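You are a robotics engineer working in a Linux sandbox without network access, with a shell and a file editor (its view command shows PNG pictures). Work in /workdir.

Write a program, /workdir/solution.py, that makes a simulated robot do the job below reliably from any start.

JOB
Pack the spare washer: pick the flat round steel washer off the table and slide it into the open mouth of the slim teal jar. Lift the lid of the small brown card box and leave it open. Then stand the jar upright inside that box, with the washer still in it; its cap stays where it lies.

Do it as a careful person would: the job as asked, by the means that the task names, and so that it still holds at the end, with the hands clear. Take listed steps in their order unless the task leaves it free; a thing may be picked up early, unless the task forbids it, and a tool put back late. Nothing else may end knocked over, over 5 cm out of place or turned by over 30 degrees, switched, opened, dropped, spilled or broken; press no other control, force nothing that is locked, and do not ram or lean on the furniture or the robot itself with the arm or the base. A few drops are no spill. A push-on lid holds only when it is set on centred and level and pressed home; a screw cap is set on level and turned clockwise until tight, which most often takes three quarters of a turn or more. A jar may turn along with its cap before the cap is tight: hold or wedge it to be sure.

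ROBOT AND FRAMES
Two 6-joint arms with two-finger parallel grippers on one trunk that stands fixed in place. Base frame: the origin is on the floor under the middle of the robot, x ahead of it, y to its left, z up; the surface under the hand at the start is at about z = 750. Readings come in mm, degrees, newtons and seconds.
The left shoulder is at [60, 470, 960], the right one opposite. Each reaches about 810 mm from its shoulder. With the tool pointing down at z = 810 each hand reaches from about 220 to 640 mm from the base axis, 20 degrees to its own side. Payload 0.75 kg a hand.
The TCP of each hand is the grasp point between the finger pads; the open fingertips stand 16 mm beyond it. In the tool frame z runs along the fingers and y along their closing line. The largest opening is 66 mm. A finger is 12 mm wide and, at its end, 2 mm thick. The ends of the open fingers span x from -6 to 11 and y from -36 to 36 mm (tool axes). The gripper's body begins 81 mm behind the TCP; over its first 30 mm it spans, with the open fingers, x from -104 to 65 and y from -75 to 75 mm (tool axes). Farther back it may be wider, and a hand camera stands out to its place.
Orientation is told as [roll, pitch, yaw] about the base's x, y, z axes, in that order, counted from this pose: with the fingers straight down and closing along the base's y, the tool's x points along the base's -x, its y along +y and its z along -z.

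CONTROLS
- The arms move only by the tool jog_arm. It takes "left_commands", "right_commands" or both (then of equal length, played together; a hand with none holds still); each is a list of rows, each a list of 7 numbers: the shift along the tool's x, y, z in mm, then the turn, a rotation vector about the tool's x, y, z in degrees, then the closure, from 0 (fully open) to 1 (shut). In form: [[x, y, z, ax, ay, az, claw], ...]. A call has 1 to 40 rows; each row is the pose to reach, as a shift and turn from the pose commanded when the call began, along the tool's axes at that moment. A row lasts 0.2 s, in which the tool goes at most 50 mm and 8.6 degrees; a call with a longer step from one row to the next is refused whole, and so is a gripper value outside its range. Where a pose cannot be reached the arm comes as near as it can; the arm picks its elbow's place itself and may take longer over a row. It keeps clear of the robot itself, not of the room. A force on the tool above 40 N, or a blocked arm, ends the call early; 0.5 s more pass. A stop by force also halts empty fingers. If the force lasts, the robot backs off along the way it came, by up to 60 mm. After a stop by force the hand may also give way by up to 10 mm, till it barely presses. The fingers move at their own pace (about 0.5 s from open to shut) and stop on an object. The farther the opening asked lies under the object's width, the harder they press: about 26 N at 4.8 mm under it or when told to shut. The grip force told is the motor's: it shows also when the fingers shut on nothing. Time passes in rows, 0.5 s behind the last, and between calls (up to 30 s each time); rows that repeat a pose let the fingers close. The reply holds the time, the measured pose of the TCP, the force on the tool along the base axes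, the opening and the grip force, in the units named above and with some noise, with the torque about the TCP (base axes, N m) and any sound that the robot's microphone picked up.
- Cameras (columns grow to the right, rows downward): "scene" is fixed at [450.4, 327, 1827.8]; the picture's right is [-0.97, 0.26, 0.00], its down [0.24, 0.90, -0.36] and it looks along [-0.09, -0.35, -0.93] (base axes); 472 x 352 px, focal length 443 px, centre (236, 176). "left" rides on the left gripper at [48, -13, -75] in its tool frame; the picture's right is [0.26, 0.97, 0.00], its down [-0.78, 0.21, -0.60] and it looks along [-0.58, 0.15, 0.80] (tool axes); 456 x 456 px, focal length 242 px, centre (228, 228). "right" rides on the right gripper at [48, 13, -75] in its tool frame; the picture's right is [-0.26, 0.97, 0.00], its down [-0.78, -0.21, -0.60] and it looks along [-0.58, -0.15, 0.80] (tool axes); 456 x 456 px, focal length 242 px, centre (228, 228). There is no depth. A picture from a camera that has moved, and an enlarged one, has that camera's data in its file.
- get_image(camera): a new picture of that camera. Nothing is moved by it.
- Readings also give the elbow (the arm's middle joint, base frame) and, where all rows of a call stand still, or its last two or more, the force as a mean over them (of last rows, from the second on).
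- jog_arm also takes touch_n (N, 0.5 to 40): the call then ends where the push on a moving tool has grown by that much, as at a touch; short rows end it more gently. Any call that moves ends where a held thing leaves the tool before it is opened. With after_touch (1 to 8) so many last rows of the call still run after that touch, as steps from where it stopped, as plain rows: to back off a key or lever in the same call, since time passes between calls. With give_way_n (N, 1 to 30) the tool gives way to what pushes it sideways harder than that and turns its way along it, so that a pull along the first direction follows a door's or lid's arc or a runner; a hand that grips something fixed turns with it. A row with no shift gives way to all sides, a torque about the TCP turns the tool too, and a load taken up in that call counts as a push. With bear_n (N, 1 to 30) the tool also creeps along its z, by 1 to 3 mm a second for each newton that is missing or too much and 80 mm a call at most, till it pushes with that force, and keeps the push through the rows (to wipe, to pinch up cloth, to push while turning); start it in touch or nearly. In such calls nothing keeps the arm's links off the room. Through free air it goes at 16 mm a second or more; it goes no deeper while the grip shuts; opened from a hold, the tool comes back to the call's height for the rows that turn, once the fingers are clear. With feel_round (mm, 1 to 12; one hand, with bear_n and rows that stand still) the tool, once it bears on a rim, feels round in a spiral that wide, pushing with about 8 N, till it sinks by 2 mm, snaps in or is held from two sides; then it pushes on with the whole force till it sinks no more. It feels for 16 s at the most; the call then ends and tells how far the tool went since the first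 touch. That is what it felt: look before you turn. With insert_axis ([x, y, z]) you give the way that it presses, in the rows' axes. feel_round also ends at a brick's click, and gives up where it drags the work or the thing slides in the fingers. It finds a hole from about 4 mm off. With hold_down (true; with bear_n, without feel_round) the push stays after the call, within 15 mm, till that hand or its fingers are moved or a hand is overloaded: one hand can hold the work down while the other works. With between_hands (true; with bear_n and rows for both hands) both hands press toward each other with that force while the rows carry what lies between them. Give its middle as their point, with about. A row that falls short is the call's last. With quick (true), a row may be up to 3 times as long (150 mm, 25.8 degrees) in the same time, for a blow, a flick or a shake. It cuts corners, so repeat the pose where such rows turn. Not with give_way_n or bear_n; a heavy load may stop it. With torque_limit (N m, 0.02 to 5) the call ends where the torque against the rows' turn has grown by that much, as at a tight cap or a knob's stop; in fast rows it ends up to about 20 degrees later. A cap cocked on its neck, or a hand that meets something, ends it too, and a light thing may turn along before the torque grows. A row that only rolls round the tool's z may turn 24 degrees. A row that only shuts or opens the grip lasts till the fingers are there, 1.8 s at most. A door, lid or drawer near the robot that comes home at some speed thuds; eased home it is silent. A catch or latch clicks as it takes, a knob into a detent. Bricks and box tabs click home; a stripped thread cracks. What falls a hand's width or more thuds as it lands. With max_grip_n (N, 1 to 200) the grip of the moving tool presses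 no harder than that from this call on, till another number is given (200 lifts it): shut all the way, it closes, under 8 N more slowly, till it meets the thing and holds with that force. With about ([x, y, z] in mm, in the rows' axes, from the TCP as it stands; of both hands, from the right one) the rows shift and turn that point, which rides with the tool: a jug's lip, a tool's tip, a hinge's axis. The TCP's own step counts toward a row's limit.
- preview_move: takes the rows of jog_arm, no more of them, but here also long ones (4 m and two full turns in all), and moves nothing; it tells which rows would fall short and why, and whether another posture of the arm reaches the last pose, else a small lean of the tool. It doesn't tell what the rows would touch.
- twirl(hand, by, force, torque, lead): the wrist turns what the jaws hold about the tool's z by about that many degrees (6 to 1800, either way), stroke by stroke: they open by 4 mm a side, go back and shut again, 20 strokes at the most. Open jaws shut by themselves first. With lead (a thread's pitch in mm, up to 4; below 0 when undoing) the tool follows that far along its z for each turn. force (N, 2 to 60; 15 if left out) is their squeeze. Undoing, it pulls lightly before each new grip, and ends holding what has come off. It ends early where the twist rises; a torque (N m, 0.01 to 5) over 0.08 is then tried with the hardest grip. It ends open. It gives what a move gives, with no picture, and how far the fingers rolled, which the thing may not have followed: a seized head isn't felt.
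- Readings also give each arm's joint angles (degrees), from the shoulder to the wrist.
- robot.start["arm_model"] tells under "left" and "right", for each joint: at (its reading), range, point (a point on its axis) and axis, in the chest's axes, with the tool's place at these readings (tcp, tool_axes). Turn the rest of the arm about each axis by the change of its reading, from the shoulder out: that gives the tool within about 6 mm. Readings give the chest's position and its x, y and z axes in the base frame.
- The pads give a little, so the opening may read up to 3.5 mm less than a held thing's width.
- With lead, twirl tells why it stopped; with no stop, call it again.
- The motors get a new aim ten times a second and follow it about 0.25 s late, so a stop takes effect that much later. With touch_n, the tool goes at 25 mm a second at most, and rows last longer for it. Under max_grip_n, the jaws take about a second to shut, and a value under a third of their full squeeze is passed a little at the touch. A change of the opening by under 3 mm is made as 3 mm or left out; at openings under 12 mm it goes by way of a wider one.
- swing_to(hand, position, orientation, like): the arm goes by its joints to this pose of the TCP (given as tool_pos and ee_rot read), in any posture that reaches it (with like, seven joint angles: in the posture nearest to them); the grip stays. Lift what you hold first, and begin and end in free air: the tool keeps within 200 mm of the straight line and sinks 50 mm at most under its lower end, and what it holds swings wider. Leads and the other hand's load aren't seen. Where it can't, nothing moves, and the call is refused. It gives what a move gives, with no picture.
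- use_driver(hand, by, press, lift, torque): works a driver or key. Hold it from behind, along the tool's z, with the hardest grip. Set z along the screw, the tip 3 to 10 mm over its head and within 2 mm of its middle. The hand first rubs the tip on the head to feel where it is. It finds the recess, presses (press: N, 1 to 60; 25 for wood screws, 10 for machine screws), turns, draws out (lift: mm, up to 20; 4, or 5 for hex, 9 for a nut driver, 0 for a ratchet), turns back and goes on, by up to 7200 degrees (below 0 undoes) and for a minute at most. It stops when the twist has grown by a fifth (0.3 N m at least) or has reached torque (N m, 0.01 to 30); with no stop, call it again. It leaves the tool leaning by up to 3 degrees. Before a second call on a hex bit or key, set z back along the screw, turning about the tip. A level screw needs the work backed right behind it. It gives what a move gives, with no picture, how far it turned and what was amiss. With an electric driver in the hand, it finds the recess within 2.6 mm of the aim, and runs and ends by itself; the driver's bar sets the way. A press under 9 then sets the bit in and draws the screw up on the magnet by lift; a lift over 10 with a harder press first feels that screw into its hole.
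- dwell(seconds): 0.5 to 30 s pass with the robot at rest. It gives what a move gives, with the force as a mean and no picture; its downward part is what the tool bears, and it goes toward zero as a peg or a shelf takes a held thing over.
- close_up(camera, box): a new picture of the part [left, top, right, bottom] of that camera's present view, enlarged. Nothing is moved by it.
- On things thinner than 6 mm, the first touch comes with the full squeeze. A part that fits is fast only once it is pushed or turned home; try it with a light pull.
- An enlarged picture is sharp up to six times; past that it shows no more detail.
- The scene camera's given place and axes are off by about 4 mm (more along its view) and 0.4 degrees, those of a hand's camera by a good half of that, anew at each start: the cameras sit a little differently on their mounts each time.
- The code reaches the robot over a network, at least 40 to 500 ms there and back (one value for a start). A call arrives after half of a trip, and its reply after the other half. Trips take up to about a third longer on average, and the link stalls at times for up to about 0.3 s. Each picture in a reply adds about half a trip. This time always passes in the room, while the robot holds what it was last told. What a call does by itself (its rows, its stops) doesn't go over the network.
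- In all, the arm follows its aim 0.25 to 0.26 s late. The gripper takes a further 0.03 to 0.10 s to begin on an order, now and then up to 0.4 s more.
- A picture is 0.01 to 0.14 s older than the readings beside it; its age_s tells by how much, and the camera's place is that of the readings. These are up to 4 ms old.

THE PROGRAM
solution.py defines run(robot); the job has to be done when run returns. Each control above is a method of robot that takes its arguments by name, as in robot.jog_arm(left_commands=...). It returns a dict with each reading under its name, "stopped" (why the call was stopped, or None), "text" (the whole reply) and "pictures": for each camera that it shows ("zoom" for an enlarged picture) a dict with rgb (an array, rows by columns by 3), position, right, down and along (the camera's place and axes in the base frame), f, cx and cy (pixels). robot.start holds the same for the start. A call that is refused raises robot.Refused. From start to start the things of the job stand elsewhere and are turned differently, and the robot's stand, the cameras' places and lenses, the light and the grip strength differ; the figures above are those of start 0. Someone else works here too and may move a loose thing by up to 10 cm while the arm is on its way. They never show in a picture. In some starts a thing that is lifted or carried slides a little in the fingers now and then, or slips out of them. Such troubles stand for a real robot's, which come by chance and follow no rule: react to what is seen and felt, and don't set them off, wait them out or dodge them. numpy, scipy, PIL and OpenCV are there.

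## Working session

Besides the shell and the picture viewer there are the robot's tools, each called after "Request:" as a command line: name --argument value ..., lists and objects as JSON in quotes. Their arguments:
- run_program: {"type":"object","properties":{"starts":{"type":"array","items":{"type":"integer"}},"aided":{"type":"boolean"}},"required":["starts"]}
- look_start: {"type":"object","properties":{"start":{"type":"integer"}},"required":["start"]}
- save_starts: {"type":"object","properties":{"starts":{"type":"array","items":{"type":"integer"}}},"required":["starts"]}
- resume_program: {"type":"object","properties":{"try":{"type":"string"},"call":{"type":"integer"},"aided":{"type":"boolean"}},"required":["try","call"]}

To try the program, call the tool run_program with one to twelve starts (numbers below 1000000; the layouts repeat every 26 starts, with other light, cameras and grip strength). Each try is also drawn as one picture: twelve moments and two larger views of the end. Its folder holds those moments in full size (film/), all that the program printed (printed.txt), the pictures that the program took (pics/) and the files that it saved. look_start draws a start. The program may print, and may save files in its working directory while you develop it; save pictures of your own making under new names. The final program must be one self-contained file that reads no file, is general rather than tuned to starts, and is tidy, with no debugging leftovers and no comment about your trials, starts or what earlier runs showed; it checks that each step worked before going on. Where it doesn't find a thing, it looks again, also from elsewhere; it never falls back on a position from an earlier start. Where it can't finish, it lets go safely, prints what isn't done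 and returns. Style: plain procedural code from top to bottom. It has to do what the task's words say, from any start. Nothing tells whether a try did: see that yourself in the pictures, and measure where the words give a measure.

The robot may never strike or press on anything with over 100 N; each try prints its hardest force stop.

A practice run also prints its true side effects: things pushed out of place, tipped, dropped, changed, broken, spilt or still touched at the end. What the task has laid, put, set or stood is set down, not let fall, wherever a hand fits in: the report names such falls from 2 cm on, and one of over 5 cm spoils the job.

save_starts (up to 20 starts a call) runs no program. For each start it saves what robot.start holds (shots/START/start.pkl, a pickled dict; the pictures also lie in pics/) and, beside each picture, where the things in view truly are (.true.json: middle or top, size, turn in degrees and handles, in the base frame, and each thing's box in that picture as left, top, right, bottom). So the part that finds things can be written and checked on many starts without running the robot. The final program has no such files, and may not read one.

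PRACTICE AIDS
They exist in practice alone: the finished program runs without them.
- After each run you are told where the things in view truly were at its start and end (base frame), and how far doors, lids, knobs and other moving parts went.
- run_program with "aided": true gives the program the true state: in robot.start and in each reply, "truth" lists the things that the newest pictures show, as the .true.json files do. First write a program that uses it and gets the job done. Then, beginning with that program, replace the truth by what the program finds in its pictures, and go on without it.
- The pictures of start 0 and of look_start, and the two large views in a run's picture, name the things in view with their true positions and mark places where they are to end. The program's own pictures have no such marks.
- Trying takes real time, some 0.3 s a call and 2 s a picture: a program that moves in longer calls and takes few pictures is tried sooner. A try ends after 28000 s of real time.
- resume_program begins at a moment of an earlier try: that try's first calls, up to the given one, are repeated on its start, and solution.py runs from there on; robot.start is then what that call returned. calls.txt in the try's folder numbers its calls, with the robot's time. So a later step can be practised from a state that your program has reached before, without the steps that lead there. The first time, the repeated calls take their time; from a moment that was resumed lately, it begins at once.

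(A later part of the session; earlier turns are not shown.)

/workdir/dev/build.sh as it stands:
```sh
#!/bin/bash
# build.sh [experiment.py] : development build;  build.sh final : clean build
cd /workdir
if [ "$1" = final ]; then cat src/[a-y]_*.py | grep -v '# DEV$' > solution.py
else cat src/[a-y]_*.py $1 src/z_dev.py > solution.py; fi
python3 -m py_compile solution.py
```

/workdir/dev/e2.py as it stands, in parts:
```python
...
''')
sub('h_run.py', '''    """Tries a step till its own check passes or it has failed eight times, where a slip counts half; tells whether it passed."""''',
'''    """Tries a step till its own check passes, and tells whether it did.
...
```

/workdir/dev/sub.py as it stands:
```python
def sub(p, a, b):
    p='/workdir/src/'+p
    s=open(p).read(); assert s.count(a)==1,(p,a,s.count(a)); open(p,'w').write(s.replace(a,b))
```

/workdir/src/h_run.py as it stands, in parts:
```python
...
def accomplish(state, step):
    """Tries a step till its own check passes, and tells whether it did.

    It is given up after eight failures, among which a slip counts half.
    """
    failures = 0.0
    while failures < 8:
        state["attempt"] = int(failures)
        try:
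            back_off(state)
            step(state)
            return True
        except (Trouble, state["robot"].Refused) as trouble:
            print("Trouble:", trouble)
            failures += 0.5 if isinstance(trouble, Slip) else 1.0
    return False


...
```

Request:
run_program --starts '[95,96,97,98,99,100,101,102,103,104,105,106]' --aided true

```text
start 95: the program ran to its end; ended at 218 s after 117 calls; force stops 0; side effects: none; picture: runs/033_start95/film.png
truly, at the start (base frame, mm): washer middle [384.0, -260.0, 751.0], turned 19.0 degrees; bolt box lid middle [693.0, 268.0, 801.0], turned to -0.0 degrees (shut 0.0, open 130.0); teal ribbed jar middle [511.0, -45.0, 847.0], turned 85.0 degrees; spares box top [695.0, 265.0, 754.0], turned -147.0 degrees
truly, at the end (base frame, mm): teal jar top [696.0, 262.0, 776.0], turned 114.0 degrees; bolt box lid middle [727.0, 214.0, 834.0], turned to 122.1 degrees (shut 0.0, open 130.0); teal ribbed jar middle [697.0, 261.0, 870.0], turned 114.0 degrees
truly, parts that move: bolt box lid turns from 0 (shut) to 130 (open) degrees: -0 at the start, -0 to 122.1 on the way, 122.1 at the end
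c117 The job is done.

start 96: the program ran to its end; ended at 250 s after 125 calls; force stops 0; side effects: none; picture: runs/033_start96/film.png
truly, at the start (base frame, mm): washer middle [366.0, -199.0, 751.0], turned 33.0 degrees; bolt box lid middle [643.0, 233.0, 801.0], turned to -0.0 degrees (shut 0.0, open 130.0); teal ribbed jar middle [531.0, -50.0, 847.0], turned 75.0 degrees; spares box top [646.0, 230.0, 754.0], turned -139.0 degrees
truly, at the end (base frame, mm): teal jar top [647.0, 229.0, 776.0], turned 103.0 degrees; bolt box lid middle [684.0, 186.0, 834.0], turned to 121.0 degrees (shut 0.0, open 130.0); teal ribbed jar middle [647.0, 227.0, 870.0], turned 103.0 degrees; spares box top [647.0, 230.0, 754.0], turned -139.0 degrees; vice jaw middle [340.0, 680.0, 820.0], slid to 0.0 (shut 0.0, open 80.0); vice screw bar middle [265.0, 680.0, 796.0], turned to 0.0 degrees (shut 0.0, open 200.0)
truly, parts that move: bolt box lid turns from 0 (shut) to 130 (open) degrees: -0 at the start, -0 to 121 on the way, 121 at the end; vice jaw slides from 0 (shut) to 80 (open) mm: 0 at the start, 0 to 0 on the way, 0 at the end; vice screw bar turns from 0 (shut) to 200 (open) degrees: 0 at the start, 0 to 0 on the way, 0 at the end
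c18 Trouble: the washer is not where it was seen
c125 The job is done.

start 97: the program ran to its end; ended at 300 s after 171 calls; force stops 0; side effects: none; picture: runs/033_start97/film.png
truly, at the start (base frame, mm): washer middle [315.0, -285.0, 751.0], turned -58.0 degrees; teal jar top [265.0, 14.0, 754.0], turned 165.0 degrees; bolt box lid middle [453.0, -10.0, 801.0], turned to -0.0 degrees (shut 0.0, open 130.0); teal ribbed jar middle [265.0, 14.0, 847.0], turned 165.0 degrees; spares box top [457.0, -10.0, 754.0], turned -89.0 degrees; bolt box middle [457.0, -10.0, 775.0], turned -89.0 degrees
truly, at the end (base frame, mm): teal jar top [458.0, -11.0, 776.0], turned -178.0 degrees; bolt box lid middle [517.0, -9.0, 834.0], turned to 122.0 degrees (shut 0.0, open 130.0); teal ribbed jar middle [458.0, -9.0, 870.0], turned -178.0 degrees; spares box top [459.0, -10.0, 754.0], turned -89.0 degrees; tumbler middle [500.0, 518.0, 796.0], turned -90.0 degrees
truly, parts that move: bolt box lid turns from 0 (shut) to 130 (open) degrees: -0 at the start, -0 to 122 on the way, 122 at the end
c24 ! stopped: stopped in row 18 (right hand): the held thing left the tool; the commanded pose is now th
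c24 Trouble: what the right hand held has slipped out
c43 ! stopped: stopped in row 16 (right hand): the held thing left the tool; the commanded pose is now th
c43 Trouble: what the right hand held has slipped out
c64 ! stopped: stopped in row 10 (right hand): the held thing left the tool; the commanded pose is now th
c64 Trouble: what the right hand held has slipped out
c171 The job is done.

start 98: the program ran to its end; ended at 427 s after 233 calls; force stops 0; side effects: none; picture: runs/033_start98/film.png
truly, at the start (base frame, mm): washer middle [602.0, -201.0, 751.0], turned -57.0 degrees; teal jar top [462.0, 78.0, 754.0], turned 175.0 degrees; bolt box lid middle [600.0, 113.0, 801.0], turned to -0.0 degrees (shut 0.0, open 130.0); teal ribbed jar middle [462.0, 78.0, 847.0], turned 175.0 degrees; spares box top [603.0, 111.0, 754.0], turned -130.0 degrees
truly, at the end (base frame, mm): teal jar top [602.0, 109.0, 776.0], turned -178.0 degrees; bolt box lid middle [650.0, 72.0, 833.0], turned to 124.4 degrees (shut 0.0, open 130.0); teal ribbed jar middle [604.0, 106.0, 870.0], turned -178.0 degrees; spares box top [605.0, 111.0, 754.0], turned -131.0 degrees; vice jaw middle [340.0, 680.0, 820.0], slid to 0.0 (shut 0.0, open 80.0)
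truly, parts that move: bolt box lid turns from 0 (shut) to 130 (open) degrees: -0 at the start, -0 to 124.4 on the way, 124.4 at the end; vice jaw slides from 0 (shut) to 80 (open) mm: 0 at the start, 0 to 0 on the way, 0 at the end
c16 Trouble: the washer is not where it was seen
c45 ! stopped: stopped in row 6 (right hand): the held thing left the tool; the commanded pose is now the
c45 Trouble: what the right hand held has slipped out
c66 ! stopped: stopped in row 11 (right hand): the held thing left the tool; the commanded pose is now th
c66 Trouble: what the right hand held has slipped out
c105 ! stopped: stopped in row 17 (right hand): the held thing left the tool; the commanded pose is now th
c105 Trouble: what the right hand held has slipped out
c198 ! caught [-0.4 -2.3 46.8] true centre [ -2.8   0.2 144. ] foot [-2.3 -1.9 51. ] z [796.0, 993.0] tilt 1 lid 123.6
c233 The job is done.

start 99: the program ran to its end; ended at 225 s after 106 calls; force stops 0; side effects: none; picture: runs/033_start99/film.png
truly, at the start (base frame, mm): washer middle [366.0, -150.0, 751.0], turned 121.0 degrees; teal jar top [271.0, 8.0, 754.0], turned -127.0 degrees; bolt box lid middle [452.0, 31.0, 801.0], turned to -0.0 degrees (shut 0.0, open 130.0); teal ribbed jar middle [271.0, 8.0, 847.0], turned -127.0 degrees; spares box top [452.0, 27.0, 754.0], turned 174.0 degrees; bolt box middle [452.0, 27.0, 775.0], turned 174.0 degrees
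truly, at the end (base frame, mm): washer middle [455.0, 26.0, 778.0], turned 158.0 degrees; teal jar top [453.0, 26.0, 776.0], turned -110.0 degrees; bolt box lid middle [446.0, -32.0, 833.0], turned to 123.6 degrees (shut 0.0, open 130.0); teal ribbed jar middle [452.0, 24.0, 870.0], turned -110.0 degrees; spares box top [452.0, 26.0, 754.0], turned 174.0 degrees
truly, parts that move: bolt box lid turns from 0 (shut) to 130 (open) degrees: -0 at the start, -0 to 123.6 on the way, 123.6 at the end
c106 The job is done.

start 100: the program ran to its end; ended at 239 s after 127 calls; force stops 0; side effects: none; picture: runs/033_start100/film.png
truly, at the start (base frame, mm): washer middle [423.0, -203.0, 751.0], turned 146.0 degrees; bolt box lid middle [417.0, 26.0, 801.0], turned to -0.0 degrees (shut 0.0, open 130.0); teal ribbed jar middle [258.0, -54.0, 847.0], turned 26.0 degrees; spares box top [421.0, 26.0, 754.0], turned -89.0 degrees; bolt box middle [421.0, 26.0, 775.0], turned -89.0 degrees
truly, at the end (base frame, mm): washer middle [424.0, 22.0, 777.0], turned -168.0 degrees; teal jar top [423.0, 19.0, 776.0], turned 45.0 degrees; bolt box lid middle [481.0, 28.0, 834.0], turned to 122.0 degrees (shut 0.0, open 130.0); teal ribbed jar middle [424.0, 18.0, 870.0], turned 45.0 degrees; spares box top [424.0, 26.0, 754.0], turned -88.0 degrees; tumbler middle [500.0, 503.0, 796.0], turned -90.0 degrees
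truly, parts that move: bolt box lid turns from 0 (shut) to 130 (open) degrees: -0 at the start, -0 to 122 on the way, 122 at the end
c127 The job is done.

start 101: the program ran to its end; ended at 242 s after 113 calls; force stops 0; side effects: none; picture: runs/033_start101/film.png
truly, at the start (base frame, mm): washer middle [519.0, -227.0, 751.0], turned 90.0 degrees; teal jar top [450.0, 0.0, 754.0], turned 55.0 degrees; bolt box lid middle [490.0, 193.0, 801.0], turned to -0.0 degrees (shut 0.0, open 130.0); teal ribbed jar middle [450.0, 0.0, 847.0], turned 55.0 degrees; spares box top [493.0, 196.0, 754.0], turned -40.0 degrees; bolt box middle [493.0, 196.0, 775.0], turned -40.0 degrees
truly, at the end (base frame, mm): teal jar top [495.0, 196.0, 776.0], turned 72.0 degrees; bolt box lid middle [531.0, 241.0, 834.0], turned to 121.2 degrees (shut 0.0, open 130.0); teal ribbed jar middle [494.0, 195.0, 870.0], turned 72.0 degrees; spares box top [494.0, 197.0, 754.0], turned -39.0 degrees; vice jaw middle [340.0, 680.0, 820.0], slid to 0.0 (shut 0.0, open 80.0)
truly, parts that move: bolt box lid turns from 0 (shut) to 130 (open) degrees: -0 at the start, -0 to 121.2 on the way, 121.2 at the end; vice jaw slides from 0 (shut) to 80 (open) mm: 0 at the start, 0 to 0 on the way, 0 at the end
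c113 The job is done.

start 102: the program ran to its end; ended at 271 s after 130 calls; force stops 0; side effects: none; picture: runs/033_start102/film.png
truly, at the start (base frame, mm): washer middle [575.0, -256.0, 751.0], turned 136.0 degrees; bolt box lid middle [625.0, 259.0, 801.0], turned to -0.0 degrees (shut 0.0, open 130.0); teal ribbed jar middle [387.0, 57.0, 847.0], turned -55.0 degrees
truly, at the end (base frame, mm): teal jar top [629.0, 255.0, 776.0], turned -22.0 degrees; bolt box lid middle [678.0, 224.0, 834.0], turned to 121.2 degrees (shut 0.0, open 130.0); teal ribbed jar middle [631.0, 253.0, 870.0], turned -22.0 degrees; spares box top [630.0, 256.0, 754.0], turned -123.0 degrees
truly, parts that move: bolt box lid turns from 0 (shut) to 130 (open) degrees: -0 at the start, -0 to 121.2 on the way, 121.2 at the end
c78 ! stopped: stopped in row 13 (left hand): the held thing left the tool; the commanded pose is now the
c78 Trouble: what the left hand held has slipped out
c130 The job is done.

start 103: the program ran to its end; ended at 208 s after 114 calls; force stops 0; side effects: none; picture: runs/033_start103/film.png
truly, at the start (base frame, mm): washer middle [497.0, -258.0, 751.0], turned 134.0 degrees; teal jar top [454.0, 78.0, 754.0], turned 16.0 degrees; bolt box lid middle [451.0, 238.0, 801.0], turned to -0.0 degrees (shut 0.0, open 130.0); teal ribbed jar middle [454.0, 78.0, 847.0], turned 16.0 degrees; spares box top [455.0, 239.0, 754.0], turned -77.0 degrees; bolt box middle [455.0, 239.0, 775.0], turned -77.0 degrees
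truly, at the end (base frame, mm): teal jar top [456.0, 240.0, 777.0], turned 29.0 degrees; bolt box lid middle [514.0, 252.0, 833.0], turned to 123.6 degrees (shut 0.0, open 130.0); teal ribbed jar middle [453.0, 238.0, 870.0], turned 29.0 degrees; spares box top [457.0, 239.0, 754.0], turned -77.0 degrees; vice jaw middle [290.0, 730.0, 820.0], slid to 0.0 (shut 0.0, open 80.0)
truly, parts that move: bolt box lid turns from 0 (shut) to 130 (open) degrees: -0 at the start, -0 to 123.6 on the way, 123.6 at the end; vice jaw slides from 0 (shut) to 80 (open) mm: 0 at the start, 0 to 0 on the way, 0 at the end
c114 The job is done.

start 104: the program ran to its end; ended at 262 s after 128 calls; force stops 0; side effects: none; picture: runs/033_start104/film.png
truly, at the start (base frame, mm): washer middle [277.0, -200.0, 751.0], turned -108.0 degrees; teal jar top [357.0, 175.0, 754.0], turned 87.0 degrees; bolt box lid middle [658.0, 156.0, 801.0], turned to -0.0 degrees (shut 0.0, open 130.0); teal ribbed jar middle [357.0, 175.0, 847.0], turned 87.0 degrees; spares box top [662.0, 156.0, 754.0], turned -98.0 degrees
truly, at the end (base frame, mm): teal jar top [662.0, 150.0, 776.0], turned 104.0 degrees; bolt box lid middle [721.0, 148.0, 833.0], turned to 123.7 degrees (shut 0.0, open 130.0); teal ribbed jar middle [661.0, 151.0, 870.0], turned 104.0 degrees; spares box top [663.0, 156.0, 754.0], turned -98.0 degrees
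truly, parts that move: bolt box lid turns from 0 (shut) to 130 (open) degrees: -0 at the start, -0 to 123.7 on the way, 123.7 at the end
c15 Trouble: the washer is not where it was seen
c128 The job is done.

start 105: the program ran to its end; ended at 243 s after 125 calls; force stops 0; side effects: none; picture: runs/033_start105/film.png
truly, at the start (base frame, mm): washer middle [555.0, -142.0, 751.0], turned 112.0 degrees; teal jar top [450.0, 74.0, 754.0], turned -41.0 degrees; bolt box lid middle [651.0, 269.0, 801.0], turned to -0.0 degrees (shut 0.0, open 130.0); teal ribbed jar middle [450.0, 74.0, 847.0], turned -41.0 degrees; spares box top [655.0, 269.0, 754.0], turned -89.0 degrees
truly, at the end (base frame, mm): teal jar top [658.0, 270.0, 777.0], turned -14.0 degrees; bolt box lid middle [715.0, 270.0, 833.0], turned to 123.2 degrees (shut 0.0, open 130.0); teal ribbed jar middle [655.0, 270.0, 870.0], turned -14.0 degrees; vice jaw middle [390.0, 630.0, 820.0], slid to 0.0 (shut 0.0, open 80.0); vice screw bar middle [315.0, 630.0, 796.0], turned to 0.0 degrees (shut 0.0, open 200.0)
truly, parts that move: bolt box lid turns from 0 (shut) to 130 (open) degrees: -0 at the start, -0 to 123.2 on the way, 123.2 at the end; vice jaw slides from 0 (shut) to 80 (open) mm: 0 at the start, 0 to 0 on the way, 0 at the end; vice screw bar turns from 0 (shut) to 200 (open) degrees: 0 at the start, 0 to 0 on the way, 0 at the end
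c94 ! caught [-0.9 -1.  48.1] true centre [ -0.  -2. 147.] foot [-1. -1. 53.] z [799.0, 995.0] tilt 1 lid 122.6
c125 The job is done.

start 106: the program ran to its end; ended at 202 s after 117 calls; force stops 0; side effects: none; picture: runs/033_start106/film.png
truly, at the start (base frame, mm): washer middle [400.0, -43.0, 751.0], turned -11.0 degrees; teal jar top [377.0, 153.0, 754.0], turned -127.0 degrees; bolt box lid middle [529.0, 310.0, 801.0], turned to -0.0 degrees (shut 0.0, open 130.0); teal ribbed jar middle [377.0, 153.0, 847.0], turned -127.0 degrees; spares box top [528.0, 314.0, 754.0], turned 21.0 degrees; bolt box middle [528.0, 314.0, 775.0], turned 21.0 degrees; vice jaw middle [240.0, 730.0, 820.0], slid to 0.0 (shut 0.0, open 80.0)
truly, at the end (base frame, mm): teal jar top [522.0, 313.0, 776.0], turned -99.0 degrees; bolt box lid middle [506.0, 369.0, 834.0], turned to 123.0 degrees (shut 0.0, open 130.0); teal ribbed jar middle [523.0, 312.0, 870.0], turned -99.0 degrees; spares box top [527.0, 315.0, 754.0], turned 21.0 degrees
truly, parts that move: bolt box lid turns from 0 (shut) to 130 (open) degrees: -0 at the start, -0 to 123 on the way, 123 at the end; vice jaw slides from 0 (shut) to 80 (open) mm: 0 at the start, 0 to 0 on the way, 0 at the end
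c117 The job is done.
```

```bash
cd /workdir; grep -v "settle\|error" runs/033_start98/dev.txt | cut -c1-170 | head -90; for s in runs/03[23]_start*; do echo $s $(grep "washer on floor" $s/dev.txt | cut -d' ' -f4) "| min share:" $(grep -E "^ ?[0-9]+ c[0-9]+ (fix|watch|inspect)" $s/dev.txt | sed -E 's/^ ?[0-9]+ c[0-9]+ //' | awk '{for(i=1;i<=NF;i++) if($i ~ /^[01]\.[0-9]+$/){k=$1"_"$(i-1); if(!(k in m)||$i<m[k]) m[k]=$i; break}} END{for(k in m) printf "%s=%s ", k, m[k]}'); done
```

```text
 0 c6 search scene jar 0.89 [5.9 1.6 0.2] [ 0.3  0.  -0. ]
caps [array([742., -96.])]
 1 c9 search scene box 0.92 [ 0.8 -2.1  1.4] [-0.1 -0.1 -0.1] 0.0
 2 c11 search scene washer 1.0 [ 0.3  0.2 -0.3] [ 0.1  0.  -0. ]
chosen ['right'] 1.31
 3 c13 fix right washer 1.0 [-5.6  0.5 -0.7] [ 3.1  1.6 -0. ]
 4 c16 fix right washer 0.0 [0. 0. 0.] [0. 0. 0.]
Trouble: the washer is not where it was seen
 5 c20 search scene jar 0.88 [6.  1.6 0.2] [ 0.3 -0.  -0. ]
caps [array([742., -96.])]
 6 c23 search scene washer 1.0 [-0.8 -1.3 -0.3] [0.1 0.  0. ]
chosen ['right'] 1.14
 7 c25 fix right washer 1.0 [ 2.7 -1.2  1.2] [ 0.6 -0.3 -0. ]
 8 c27 fix right washer 1.0 [ 2.1 -1.8  1.5] [ 0.  -0.2  0. ]
 9 c31 fix right washer 1.0 [ 0.  -0.8 -0.3] [ 0.1 -0.2 -0. ]
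10 c34 fix right washer 1.0 [ 0.2 -0.6 -0.1] [-0.  -0.1  0. ]
washer miss [3.3 0.5 1. ] [-8.6, -1.9, 6.8]
11 c39 fix right washer 1.0 [-0.7  0.4  0.1] [-0.1  0.3  0. ]
12 c42 fix right washer 1.0 [ 1.1 -0.4 -0.3] [-0.1 -0.4  0. ]
washer miss [ 1.4 -0.4  1.2] [-4.5, -2.0, 4.1]
shut on washer 22.0
chosen ['right'] 1.16
! stopped: stopped in row 6 (right hand): the held thing left the tool; the commanded pose is now the
  call 45 heard: thud
Trouble: what the right hand held has slipped out
13 c50 search scene jar 0.88 [5.9 1.6 0.2] [ 0.3  0.  -0. ]
caps [array([742., -96.])]
14 c53 search scene washer 1.0 [-1.   0.5 -0.3] [ 0.1  0.  -0. ]
chosen ['right'] 1.35
15 c55 fix right washer 1.0 [-2.5  0.9 -1.1] [-0.1  0.3  0. ]
16 c57 fix right washer 1.0 [ 1.6 -2.   1.1] [-0.1 -0.  -0. ]
17 c61 fix right washer 1.0 [ 0.4 -1.   0.3] [ 0.1 -0.2 -0. ]
18 c64 fix right washer 1.0 [ 0.4  0.  -0.3] [-0.  -0.1  0. ]
washer miss [2.  0.9 1.2] [-27.9, -7.7, 6.2]
shut on washer 22.4
! stopped: stopped in row 11 (right hand): the held thing left the tool; the commanded pose is now th
Trouble: what the right hand held has slipped out
19 c71 search scene jar 0.88 [6.  1.6 0.2] [ 0.3 -0.  -0. ]
caps [array([742., -96.])]
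20 c74 search scene washer 1.0 [ 0.3 -1.2 -0.3] [ 0.1  0.  -0. ]
chosen ['right'] 1.33
21 c76 fix right washer 1.0 [-3.   3.1 -0.8] [0.  0.3 0. ]
22 c78 fix right washer 1.0 [ 1.9 -1.9  0.5] [-0.1 -0.  -0. ]
23 c83 fix right washer 1.0 [ 0.3 -1.1  0.5] [ 0.  -0.1 -0. ]
24 c86 fix right washer 1.0 [ 0.5 -0.4  0.1] [ 0.  -0.2  0. ]
washer miss [ 3.6 -0.7  1.3] [6.0, 2.5, 5.7]
25 c91 fix right washer 1.0 [-0.5  0.5 -0.1] [0.1 0.1 0. ]
26 c94 fix right washer 1.0 [ 0.7 -0.5 -0.2] [-0.1 -0.1  0. ]
washer miss [2.4 0.4 1.2] [-1.2, -1.6, 7.6]
27 c99 fix right washer 1.0 [-0.7  0.4  0.2] [0. 0. 0.]
28 c102 fix right washer 1.0 [ 0.5 -0.4 -0.1] [-0.  -0.1  0. ]
washer miss [2.4 0.1 1.3] [-25.6, -8.6, 7.0]
shut on washer 22.4
chosen ['right'] 1.17
! stopped: stopped in row 17 (right hand): the held thing left the tool; the commanded pose is now th
  call 105 heard: thud
Trouble: what the right hand held has slipped out
29 c109 search scene jar 0.88 [6.  1.6 0.2] [ 0.3 -0.  -0. ]
caps [array([742., -96.])]
30 c112 search scene washer 1.0 [ 0.4 -0.5 -0.3] [ 0.1  0.  -0. ]
chosen ['right'] 1.45
31 c114 fix right washer 1.0 [-5.5  3.3 -0.5] [-0.3  1.1  0. ]
32 c116 fix right washer 1.0 [ 1.7 -0.6  0.3] [-0.1 -0.2  0. ]
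33 c120 fix right washer 1.0 [ 0.6 -1.7  0.7] [ 0.2  0.2 -0. ]
34 c122 fix right washer 1.0 [ 0.3  0.3 -0. ] [-0.1 -0.2  0. ]
35 c125 fix right washer 1.0 [ 0.3 -0.  -0.1] [ 0.2  0.  -0. ]
washer miss [ 0.4 -0.2  1. ] [-13.5, -7.9, 5.5]
shut on washer 22.4
chosen ['right'] 1.11
36 c129 fix right jar 0.89 [-7.4 -5.7  0.6] [-1.3  1.1  0. ]
37 c131 fix right jar 0.85 [1.3 0.6 0.5] [ 0.2 -0.2 -0. ]
  call 133 heard: thud
38 c137 fix right jar 0.79 [11.6 -4.7  4. ] [-0.2 -1.1  0. ]
39 c139 fix right jar 0.8 [-0.7  0.4 -0.5] [ 0.1  0.1 -0. ]
40 c140 inside jar 0 [0. 0. 0.] [0. 0. 0.]
washer on floor 349.75
41 c144 search scene jar 0.88 [5.9 1.7 0.3] [ 0.3  0.  -0. ]
caps [array([742., -96.])]
42 c147 search scene box 0.93 [ 0.7 -6.1  1.4] [-0.1 -0.1 -0. ] 0.0
43 c149 inspect box 0.99 [-4.5 -1.1 -1.5] [-1.8  0.   1.3] 2.1
label 0.13192535936832428 0.6198350787162781
lid 0.0 ((array([603.3, 111. , 750. ]), array([[-0.8, -0.6,  0. ],
       [ 0.6, -0.8,  0. ],
       [ 0. ,  0. ,  1. ]]), -0.0), 800.0, 0)
chosen ['left', 0, 42, 24, 20, 1] 1.29
44 c151 fix left box 0.82 [ 8.2  0.9 10.8] [ 0.2 -0.4  0.1] 0.0
45 c153 fix left box 0.86 [0.8 1.8 0.3] [0.1 0.7 0.1] 0.0
46 c155 fix left box 0.88 [ 1.1  0.4 -0.8] [-0.1 -0.2  0.2] 0.0
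47 c162 search scene box 0.93 [10.4 14.2  0.4] [-0.  -0.  -1.1] 124.3
48 c164 inspect box 0.88 [-11.   -3.4  -9. ] [ 0.1  1.1 -0.6] 122.4
runs/032_start83 344.0 | min share: fix_jar=0.77 watch_jar=0.81 inspect_box=0.95 fix_washer=0.84 fix_box=0.94 watch_box=0.96
runs/032_start84 348.5 | min share: fix_jar=0.82 watch_jar=0.72 inspect_box=0.99 fix_washer=0.0 fix_box=0.97 watch_box=0.92
runs/032_start85 333.75 | min share: fix_jar=0.76 watch_jar=0.81 inspect_box=0.99 fix_washer=1.0 fix_box=0.98 watch_box=0.96
runs/032_start86 351.5 | min share: fix_jar=0.76 watch_jar=0.84 inspect_box=0.98 fix_washer=0.99 fix_box=0.92 watch_box=0.91
runs/032_start87 333.5 | min share: fix_jar=0.77 watch_jar=0.93 inspect_box=1.0 fix_washer=1.0 fix_box=0.96 watch_box=0.93
runs/032_start88 334.5 | min share: fix_jar=0.77 watch_jar=0.76 inspect_box=0.99 fix_washer=1.0 fix_box=0.89 watch_box=0.98
runs/032_start89 352.75 | min share: fix_jar=0.79 watch_jar=0.81 inspect_box=1.0 fix_washer=0.0 fix_box=0.82 watch_box=0.98
runs/032_start90 351.75 | min share: fix_jar=0.69 watch_jar=0.67 inspect_box=0.98 fix_washer=1.0 fix_box=0.98 watch_box=0.92
runs/032_start91 159.5 | min share: fix_jar=0.75 watch_jar=0.72 inspect_box=0.99 fix_washer=0.0 fix_box=0.95 watch_box=0.93
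runs/032_start92 344.5 | min share: fix_jar=0.81 watch_jar=0.88 inspect_box=0.97 fix_washer=1.0 fix_box=0.86 watch_box=0.92
runs/032_start93 343.5 | min share: fix_jar=0.86 watch_jar=0.71 inspect_box=0.96 fix_washer=1.0 fix_box=0.97 watch_box=0.92
runs/032_start94 343.0 | min share: fix_jar=0.85 watch_jar=0.92 inspect_box=0.98 fix_washer=0.99 fix_box=0.96 watch_box=0.96
runs/033_start100 345.75 | min share: fix_jar=0.76 watch_jar=0.76 inspect_box=0.91 fix_washer=1.0 fix_box=0.95 watch_box=0.82
runs/033_start101 343.0 | min share: fix_jar=0.78 watch_jar=0.74 inspect_box=0.94 fix_washer=1.0 fix_box=0.94 watch_box=0.92
runs/033_start102 350.5 | min share: fix_jar=0.79 watch_jar=0.7 inspect_box=1.0 fix_washer=1.0 fix_box=0.99 watch_box=0.91
runs/033_start103 339.25 | min share: fix_jar=0.77 watch_jar=0.73 inspect_box=0.97 fix_washer=1.0 fix_box=0.97 watch_box=0.88
runs/033_start104 351.0 | min share: fix_jar=0.7 watch_jar=0.79 inspect_box=1.0 fix_washer=0.0 fix_box=0.98 watch_box=0.94
runs/033_start105 348.75 | min share: fix_jar=0.79 watch_jar=0.83 inspect_box=1.0 fix_washer=1.0 fix_box=1.0 watch_box=0.96
runs/033_start106 354.25 | min share: fix_jar=0.78 watch_jar=0.79 inspect_box=0.9 fix_washer=1.0 fix_box=0.93 watch_box=0.92
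runs/033_start95 347.0 | min share: fix_jar=0.78 watch_jar=0.85 inspect_box=0.9 fix_washer=0.96 fix_box=0.89 watch_box=0.89
runs/033_start96 343.75 | min share: fix_jar=0.73 watch_jar=0.79 inspect_box=0.99 fix_washer=0.0 fix_box=0.93 watch_box=0.95
runs/033_start97 346.5 | min share: fix_jar=0.8 watch_jar=0.66 inspect_box=0.97 fix_washer=0.91 fix_box=0.94 watch_box=0.96
runs/033_start98 349.75 | min share: fix_jar=0.79 watch_jar=0.81 inspect_box=0.88 fix_washer=0.0 fix_box=0.82 watch_box=0.93
runs/033_start99 345.5 | min share: fix_jar=0.75 watch_jar=0.78 inspect_box=0.98 fix_washer=1.0 fix_box=0.96 watch_box=0.98
```

View /workdir/runs/033_start98/film.png

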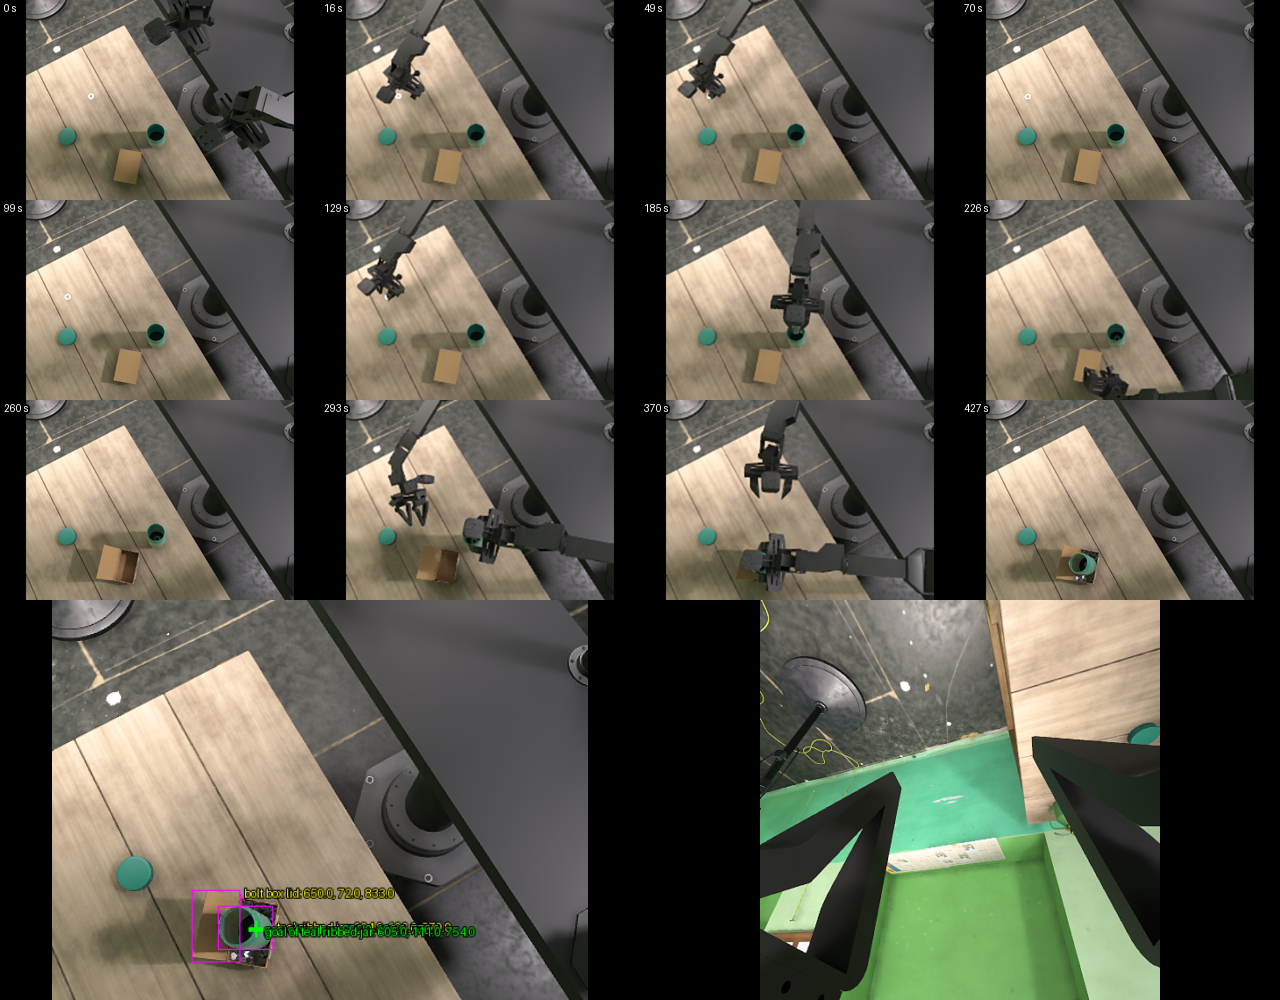

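```bash
cd /workdir; ls -lt --time-style=full-iso dev | awk '{print $7,$9}' | cut -c1-8,19- | head -90 | column -c 200; ls runs | tr '\n' ' '; grep -il "nut" dev/*.py
```

```text
003_start1 004_start1 004_start12 005_start16 005_start2 005_start3 006_start23 007_start23 007_start6 008_start10 009_start10 010_start6 011_start6 012_start10 012_start6 013_start3 013_start6 014_start3 014_start6 015_start10 015_start3 016_start10 017_start10 018_start10 018_start12 018_start3 018_start4 019_start12 019_start3 019_start4 020_start12 021_start30 021_start34 021_start37 021_start38 021_start40 021_start45 022_start52 022_start53 022_start54 022_start56 022_start57 022_start59 022_start60 022_start61 022_start63 022_start65 022_start66 022_start67 023_start52 023_start57 024_start57 025_start57 026_start57 027_start57 028_start57 029_start57 030_start55 030_start58 030_start62 030_start64 030_start65 030_start66 030_start67 030_start68 030_start69 030_start70 030_start71 030_start72 031_start55 031_start65 031_start67 031_start73 031_start74 031_start75 031_start76 031_start77 031_start78 031_start79 031_start80 031_start82 032_start83 032_start84 032_start85 032_start86 032_start87 032_start88 032_start89 032_start90 032_start91 032_start92 032_start93 032_start94 033_start100 033_start101 033_start102 033_start103 033_start104 033_start105 033_start106 033_start95 033_start96 033_start97 033_start98 033_start99 bash: column: command not found
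```

```bash
cd /workdir; ls -tr dev | tr '\n' ' '; echo; for f in $(ls -tr dev/x*.py); do echo "=== $f ($(wc -l < $f))"; done; for r in 016_start10 017_start10 024_start57 025_start57 026_start57 027_start57 028_start57 029_start57; do echo "== $r"; grep -v "settle\|error" runs/$r/dev.txt | cut -c1-150 | tail -8; done
```

```text
list.py mont.py truth.py lib0.py kin.py ef.py m_start3.png m_start2.png m_start16.png lib1.py fing.py fing2.py fing3.py fing4.py jarprof.py col.py t_find.py build.sh x1.py t_cal.py x2.py t_geo.py t_top.py t_hook.py core.py t2.py x3.py x4.py x5.py refit.py t_prof.py t_prof2.py t_v.py t_prof3.py sub.py dry2.sh x6.py t_stop.py t_fric.py t_fric2.py x7.py x8.py t_edge.py x9.py x10.py x10a.py x10b.py x11.py x12.py t_cap.py dry.py t_insp.py m2.png t_insp2.py t_in.py inside.pkl t_dark.py dark.txt t_55.py t_in2.py t_re.py m1.png e1.py e2.py e3.py moves.py dry4.py e4.py dry3.py d0.txt d1.txt 
=== dev/x1.py (49)
=== dev/x2.py (46)
=== dev/x3.py (30)
=== dev/x4.py (20)
=== dev/x5.py (18)
=== dev/x6.py (19)
=== dev/x7.py (10)
=== dev/x8.py (13)
=== dev/x9.py (8)
=== dev/x10.py (29)
=== dev/x10a.py (22)
=== dev/x10b.py (28)
=== dev/x11.py (16)
=== dev/x12.py (29)
== 016_start10
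== 017_start10
== 024_start57
! z-6 true centre [ -1.2  -6.  147. ] foot [-1.6 -6.9 53. ] z [799.0, 994.0] tilt 0 lid 119.6 [2.6, -2.1, 6.2]
! z-9 true centre [  0.1  -5.4 144. ] foot [ 0.1 -5.4 51. ] z [796.0, 992.0] tilt 0 lid 119.6 [1.5, -1.4, 6.6]
! z-12 true centre [  0.1  -5.4 142. ] foot [ 0.1 -5.4 48. ] z [794.0, 990.0] tilt 0 lid 119.6 [1.5, -2.9, 6.9]
! z-15 true centre [ -0.3  -6.3 139. ] foot [ 0.6 -6.7 46. ] z [791.0, 987.0] tilt 0 lid 119.6 [2.6, -1.9, 5.0]
! z-20 true centre [ -1.2  -6.  132. ] foot [-1.2 -6.  39. ] z [785.0, 980.0] tilt 0 lid 119.6 [2.6, -0.5, 6.8]
! out true centre [ -0.3  -6.3 166. ] foot [-0.3 -6.3 73. ] z [819.0, 1014.0] tilt 0 lid 119.6 [-0.4, 0.3, -11.0]
! away true centre [ 56.7  -5.9 191. ] foot [56.7 -5.9 98. ] z [844.0, 1039.0] tilt 0 lid 119.6 [-13.3, 9.3, -7.9]
! wait true centre [ 56.7  -5.9 191. ] foot [56.7 -5.9 98. ] z [844.0, 1039.0] tilt 0 lid 119.6 [-13.3, 9.3, -7.9]
== 025_start57
! z-3 true centre [ -1.2  -6.  150. ] foot [-0.9 -5.  57. ] z [803.0, 998.0] tilt 0 lid 119.5 [-7.5, 6.0, -7.9]
! z-5 true centre [  1.4  -4.8 152. ] foot [ 2.6 -4.2 58. ] z [804.0, 999.0] tilt 1 lid 119.5 [5.5, -3.8, 2.8]
! z-6 true centre [ -0.5  -4.1 150. ] foot [ 0.4 -4.5 57. ] z [802.0, 998.0] tilt 1 lid 119.5 [4.6, -3.7, 5.2]
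! z-8 true centre [ -0.9  -5.  149. ] foot [ 0.1 -5.4 55. ] z [801.0, 997.0] tilt 1 lid 119.5 [1.8, -0.5, 6.0]
! z-9 true centre [ -0.9  -5.  145. ] foot [-0.9 -5.  51. ] z [797.0, 992.0] tilt 0 lid 119.5 [3.0, 0.0, 6.2]
! z-11 true centre [  0.1  -5.4 142. ] foot [ 0.1 -5.4 48. ] z [794.0, 990.0] tilt 0 lid 119.5 [0.8, -0.6, 5.6]
! z-13 true centre [  0.1  -5.4 142. ] foot [ 1.  -5.7 48. ] z [794.0, 990.0] tilt 0 lid 119.5 [2.0, -1.4, 6.5]
! z-16 true centre [ -0.3  -6.3 138. ] foot [ 0.6 -6.7 44. ] z [790.0, 986.0] tilt 0 lid 119.5 [1.8, -2.3, 7.2]
== 026_start57
! aside true centre [ 81.2  -3.5 165. ] foot [81.2 -3.5 71. ] z [817.0, 1012.0] tilt 0 lid 119.5 [-13.0, 10.7, -5.3]
! low true centre [ 84.5  -0.5 126. ] foot [84.9  0.4 33. ] z [779.0, 974.0] tilt 0 lid 119.5 [3.4, -2.6, 6.4]
! near true centre [ 69.1   1.1 126. ] foot [68.5  2.4 33. ] z [778.0, 974.0] tilt 1 lid 119.5 [14.3, -9.1, -1.7]
! touch true centre [ 69.3  -0.2 123. ] foot [68.7  1.1 30. ] z [775.0, 971.0] tilt 1 lid 119.5 [14.8, -10.1, -2.5]
! off true centre [ 85.7  -2.  119. ] foot [84.4 -2.6 25. ] z [771.0, 967.0] tilt 1 lid 119.5 [-13.3, 10.7, -3.3]
! rim outside true centre [ 58.8  -2.7 147. ] foot [58.8 -2.7 53. ] z [799.0, 995.0] tilt 0 lid 119.6 [5.6, -2.2, 10.6]
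! near rim true centre [ 30.6  -3.9 151. ] foot [28.9 -5.4 57. ] z [802.0, 999.0] tilt 1 lid 119.6 [4.0, -1.4, 6.7]
! rim 25 true centre [ 31.1  -5.2 147. ] foot [28.6 -6.4 54. ] z [799.0, 996.0] tilt 2 lid 119.7 [7.3, -4.4, 12.2]
== 027_start57
! twist [481.7, 254.2, 962.0] [5.1, -2.3, 29.0] true centre [  2.9   2.1 115. ] foot [-1.1 -2.8 22. ] z [765.0, 965.0] tilt 4 lid 120.1
! up [475.5, 258.1, 962.7] [-2.0, 1.9, 11.7] true centre [ -0.7  -1.9 116. ] foot [-1.4 -3.7 22. ] z [768.0, 964.0] tilt 1 lid 120.1
! down [475.6, 258.0, 962.8] [4.6, -2.7, 20.0] true centre [ -0.7  -1.9 116. ] foot [-1.1 -2.8 22. ] z [768.0, 964.0] tilt 1 lid 120.2
! down [476.3, 257.5, 962.6] [3.8, -1.0, 23.4] true centre [  0.6  -1.3 116. ] foot [-1.1 -2.8 22. ] z [767.0, 964.0] tilt 1 lid 120.2
! down [477.6, 256.3, 962.3] [3.3, -3.5, 27.2] true centre [  0.9  -0.4 116. ] foot [-1.1 -2.8 22. ] z [767.0, 964.0] tilt 2 lid 120.2
! down [478.4, 256.1, 962.5] [1.9, -1.3, 28.5] true centre [  0.9  -0.4 116. ] foot [-1.1 -2.8 22. ] z [767.0, 965.0] tilt 2 lid 120.2
! down [479.2, 256.0, 962.1] [2.9, -0.3, 31.8] true centre [  2.2   0.2 115. ] foot [-1.1 -2.8 22. ] z [766.0, 965.0] tilt 3 lid 120.2
! down [480.6, 255.4, 962.0] [-0.4, 1.2, 33.0] true centre [  2.6   1.1 115. ] foot [-1.1 -2.8 22. ] z [766.0, 965.0] tilt 3 lid 120.3
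== 028_start57
! down [471.3, 258.8, 984.6] [4.6, -2.6, 5.2] true centre [ -1.8  -4.7 132. ] foot [ 0.4 -4.5 38. ] z [783.0, 980.0] tilt 1 lid 120.6
! down [470.8, 259.1, 981.2] [2.5, -1.1, 6.8] true centre [ -2.2  -5.6 128. ] foot [ 0.4 -4.5 35. ] z [780.0, 976.0] tilt 1 lid 120.6
! down [471.1, 259.0, 975.4] [2.3, 0.9, 7.1] true centre [ -1.8  -4.7 122. ] foot [ 0.4 -4.5 29. ] z [774.0, 971.0] tilt 1 lid 120.6
! down [470.9, 258.8, 971.0] [3.2, -0.3, 8.5] true centre [ -1.8  -4.7 118. ] foot [ 0.4 -4.5 25. ] z [770.0, 967.0] tilt 1 lid 120.7
! down [472.2, 258.3, 970.2] [5.8, -3.4, 11.6] true centre [ -0.5  -4.1 117. ] foot [ 0.4 -4.5 24. ] z [769.0, 966.0] tilt 1 lid 120.7
! down [473.6, 257.3, 969.9] [5.1, -0.9, 15.4] true centre [ -0.2  -3.2 117. ] foot [ 0.4 -4.5 23. ] z [769.0, 965.0] tilt 1 lid 120.7
! down [475.2, 256.6, 969.8] [4.2, -2.4, 20.0] true centre [  1.1  -2.6 117. ] foot [ 0.4 -4.5 23. ] z [769.0, 965.0] tilt 1 lid 120.7
! down [476.7, 255.7, 969.6] [4.8, -3.6, 24.2] true centre [  1.5  -1.7 117. ] foot [ 0.8 -3.5 23. ] z [768.0, 965.0] tilt 1 lid 120.7
== 029_start57
! probe 0 45 [ 8.   0.3 45.6] [1.5, 0.0, 5.7]
! probe 0 35 [ 7.3 -0.3 34.8] [-1.9, 0.5, 4.4]
! probe 0 25 [ 8.9 -0.7 25.2] [0.9, 0.4, 4.7]
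! probe 0 20 [ 8.4  0.9 19.5] [2.3, -0.4, 4.9]
! probe 0 15 [ 8.4  1.1 15.6] [-2.2, 1.7, 5.9]
! probe 0 8 [ 9.4  2.  12.1] [3.9, -2.6, 10.0]
! probe 0 0 [10.4  1.6  5.9] [3.3, -1.2, 15.2]
 3 c30 fix left box 0.42 [0.4 0.5 0.3] [-0.  -0.1  0.2] 118.6grep: runs/016_start10/dev.txt: No such file or directory
grep: runs/017_start10/dev.txt: No such file or directory
```

```bash
cd /workdir/dev; cat > e5.py <<'EOF'
from sub import sub
sub('h_run.py', '''        except (Trouble, state["robot"].Refused) as trouble:''', '''        except (Trouble, state["robot"].Refused, ValueError, cv2.error) as trouble:''')
EOF
python3 e5.py; cd ..; dev/build.sh final; grep -n "DEV\|truth\|open(\|pickle\|note(" solution.py; grep -n "#" solution.py | grep -v -- "-----"; tail -65 solution.py; cp solution.py dev/final_v1.py; md5sum solution.py
```

```text
18:CLUTTER_H = 120.0  # the height kept free for what stands to the left of the work area
20:# The things, each in a frame at the middle of its foot.  The box's front is its +x.
28:# The open +y finger in the tool frame: the corners of its outline as its camera sees it.
33:# The arm: link lengths, and the ranges of waist, shoulder, elbow, forearm, wrist and roll.
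178:# An outline function takes the eye, in the thing's frame, and gives a list of edges:
179:# (points, tangents, contrast).  Seen from the eye the thing lies to the left of the
180:# tangents, and its colour exceeds that on the other side by the mix of maps in contrast.
591:# The state is one dict: the robot, its last readings, what is known of the things, and for
592:# each hand its motors' aim, its camera's mount and the error of its readings.
1362:# While the jar is held, state["held"] has the hand, the grip (the jar's pose in the tool frame), the doubt
1363:# about that (a covariance) and the way of its foot from where it stood to above the box.  The other hand watches.
    let_jar_go(state)
    check_jar_in_box(state, watcher, first=False)


# ---------------------------------------------------------------- the job

def back_off(state):
    """Sets a held jar down and takes the empty hands up and out of the way, so that a step can begin."""
    for hand in SIDE:
        state[hand]["reserved"] = []
    if state["held"] is not None:
        with suppress(Trouble):
            park(state, other(state["held"]["hand"]))
        if holds(state, state["held"]["hand"]):
            set_jar_down(state)
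        else:
            state["jar"], state["held"] = on_table(jar_in_hand(state)[0]), None
    for hand in free_hands(state):
        joints = read_joints(state, hand)
        higher = raised(hand, joints, min(tool_at(hand, joints)[0][2] + 70, TABLE + JAR_H + 90))
        if higher[1] < joints[1]:
            follow(state, hand, postures_between(hand, joints, higher, 70))
        if state[hand]["claw"]:
            set_fingers(state, hand, FULL_OPENING)
    for hand in free_hands(state):
        park(state, hand)


def hands_clear(state):
    """Leaves both hands empty and away from the things."""
    for hand in SIDE:
        if holds(state, hand) and state["held"] is None:
            lay_washer_back(state, hand)
    back_off(state)


def accomplish(state, step):
    """Tries a step till its own check passes, and tells whether it did.

    It is given up after eight failures, among which a slip counts half.
    """
    failures = 0.0
    while failures < 8:
        state["attempt"] = int(failures)
        try:
            back_off(state)
            step(state)
            return True
        except (Trouble, state["robot"].Refused, ValueError, cv2.error) as trouble:
            print("Trouble:", trouble)
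            failures += 0.5 if isinstance(trouble, Slip) else 1.0
    return False


def run(robot):
    state = new_state(robot)
    for hand in SIDE:
        calibrate_camera(state, hand)
    undone = [(put_washer_in_jar, "putting the washer into the jar"), (open_lid, "opening the box's lid"),
              (stand_jar_in_box, "standing the jar in the box")]
    while undone and accomplish(state, undone[0][0]):
        undone.pop(0)
    if not accomplish(state, hands_clear):
        undone.append((hands_clear, "taking the hands clear"))
    print("Not done: " + "; ".join(words for _, words in undone) if undone else "The job is done.")
c748b54fc2be666f5bf32cb086b9a9f4  solution.py
```

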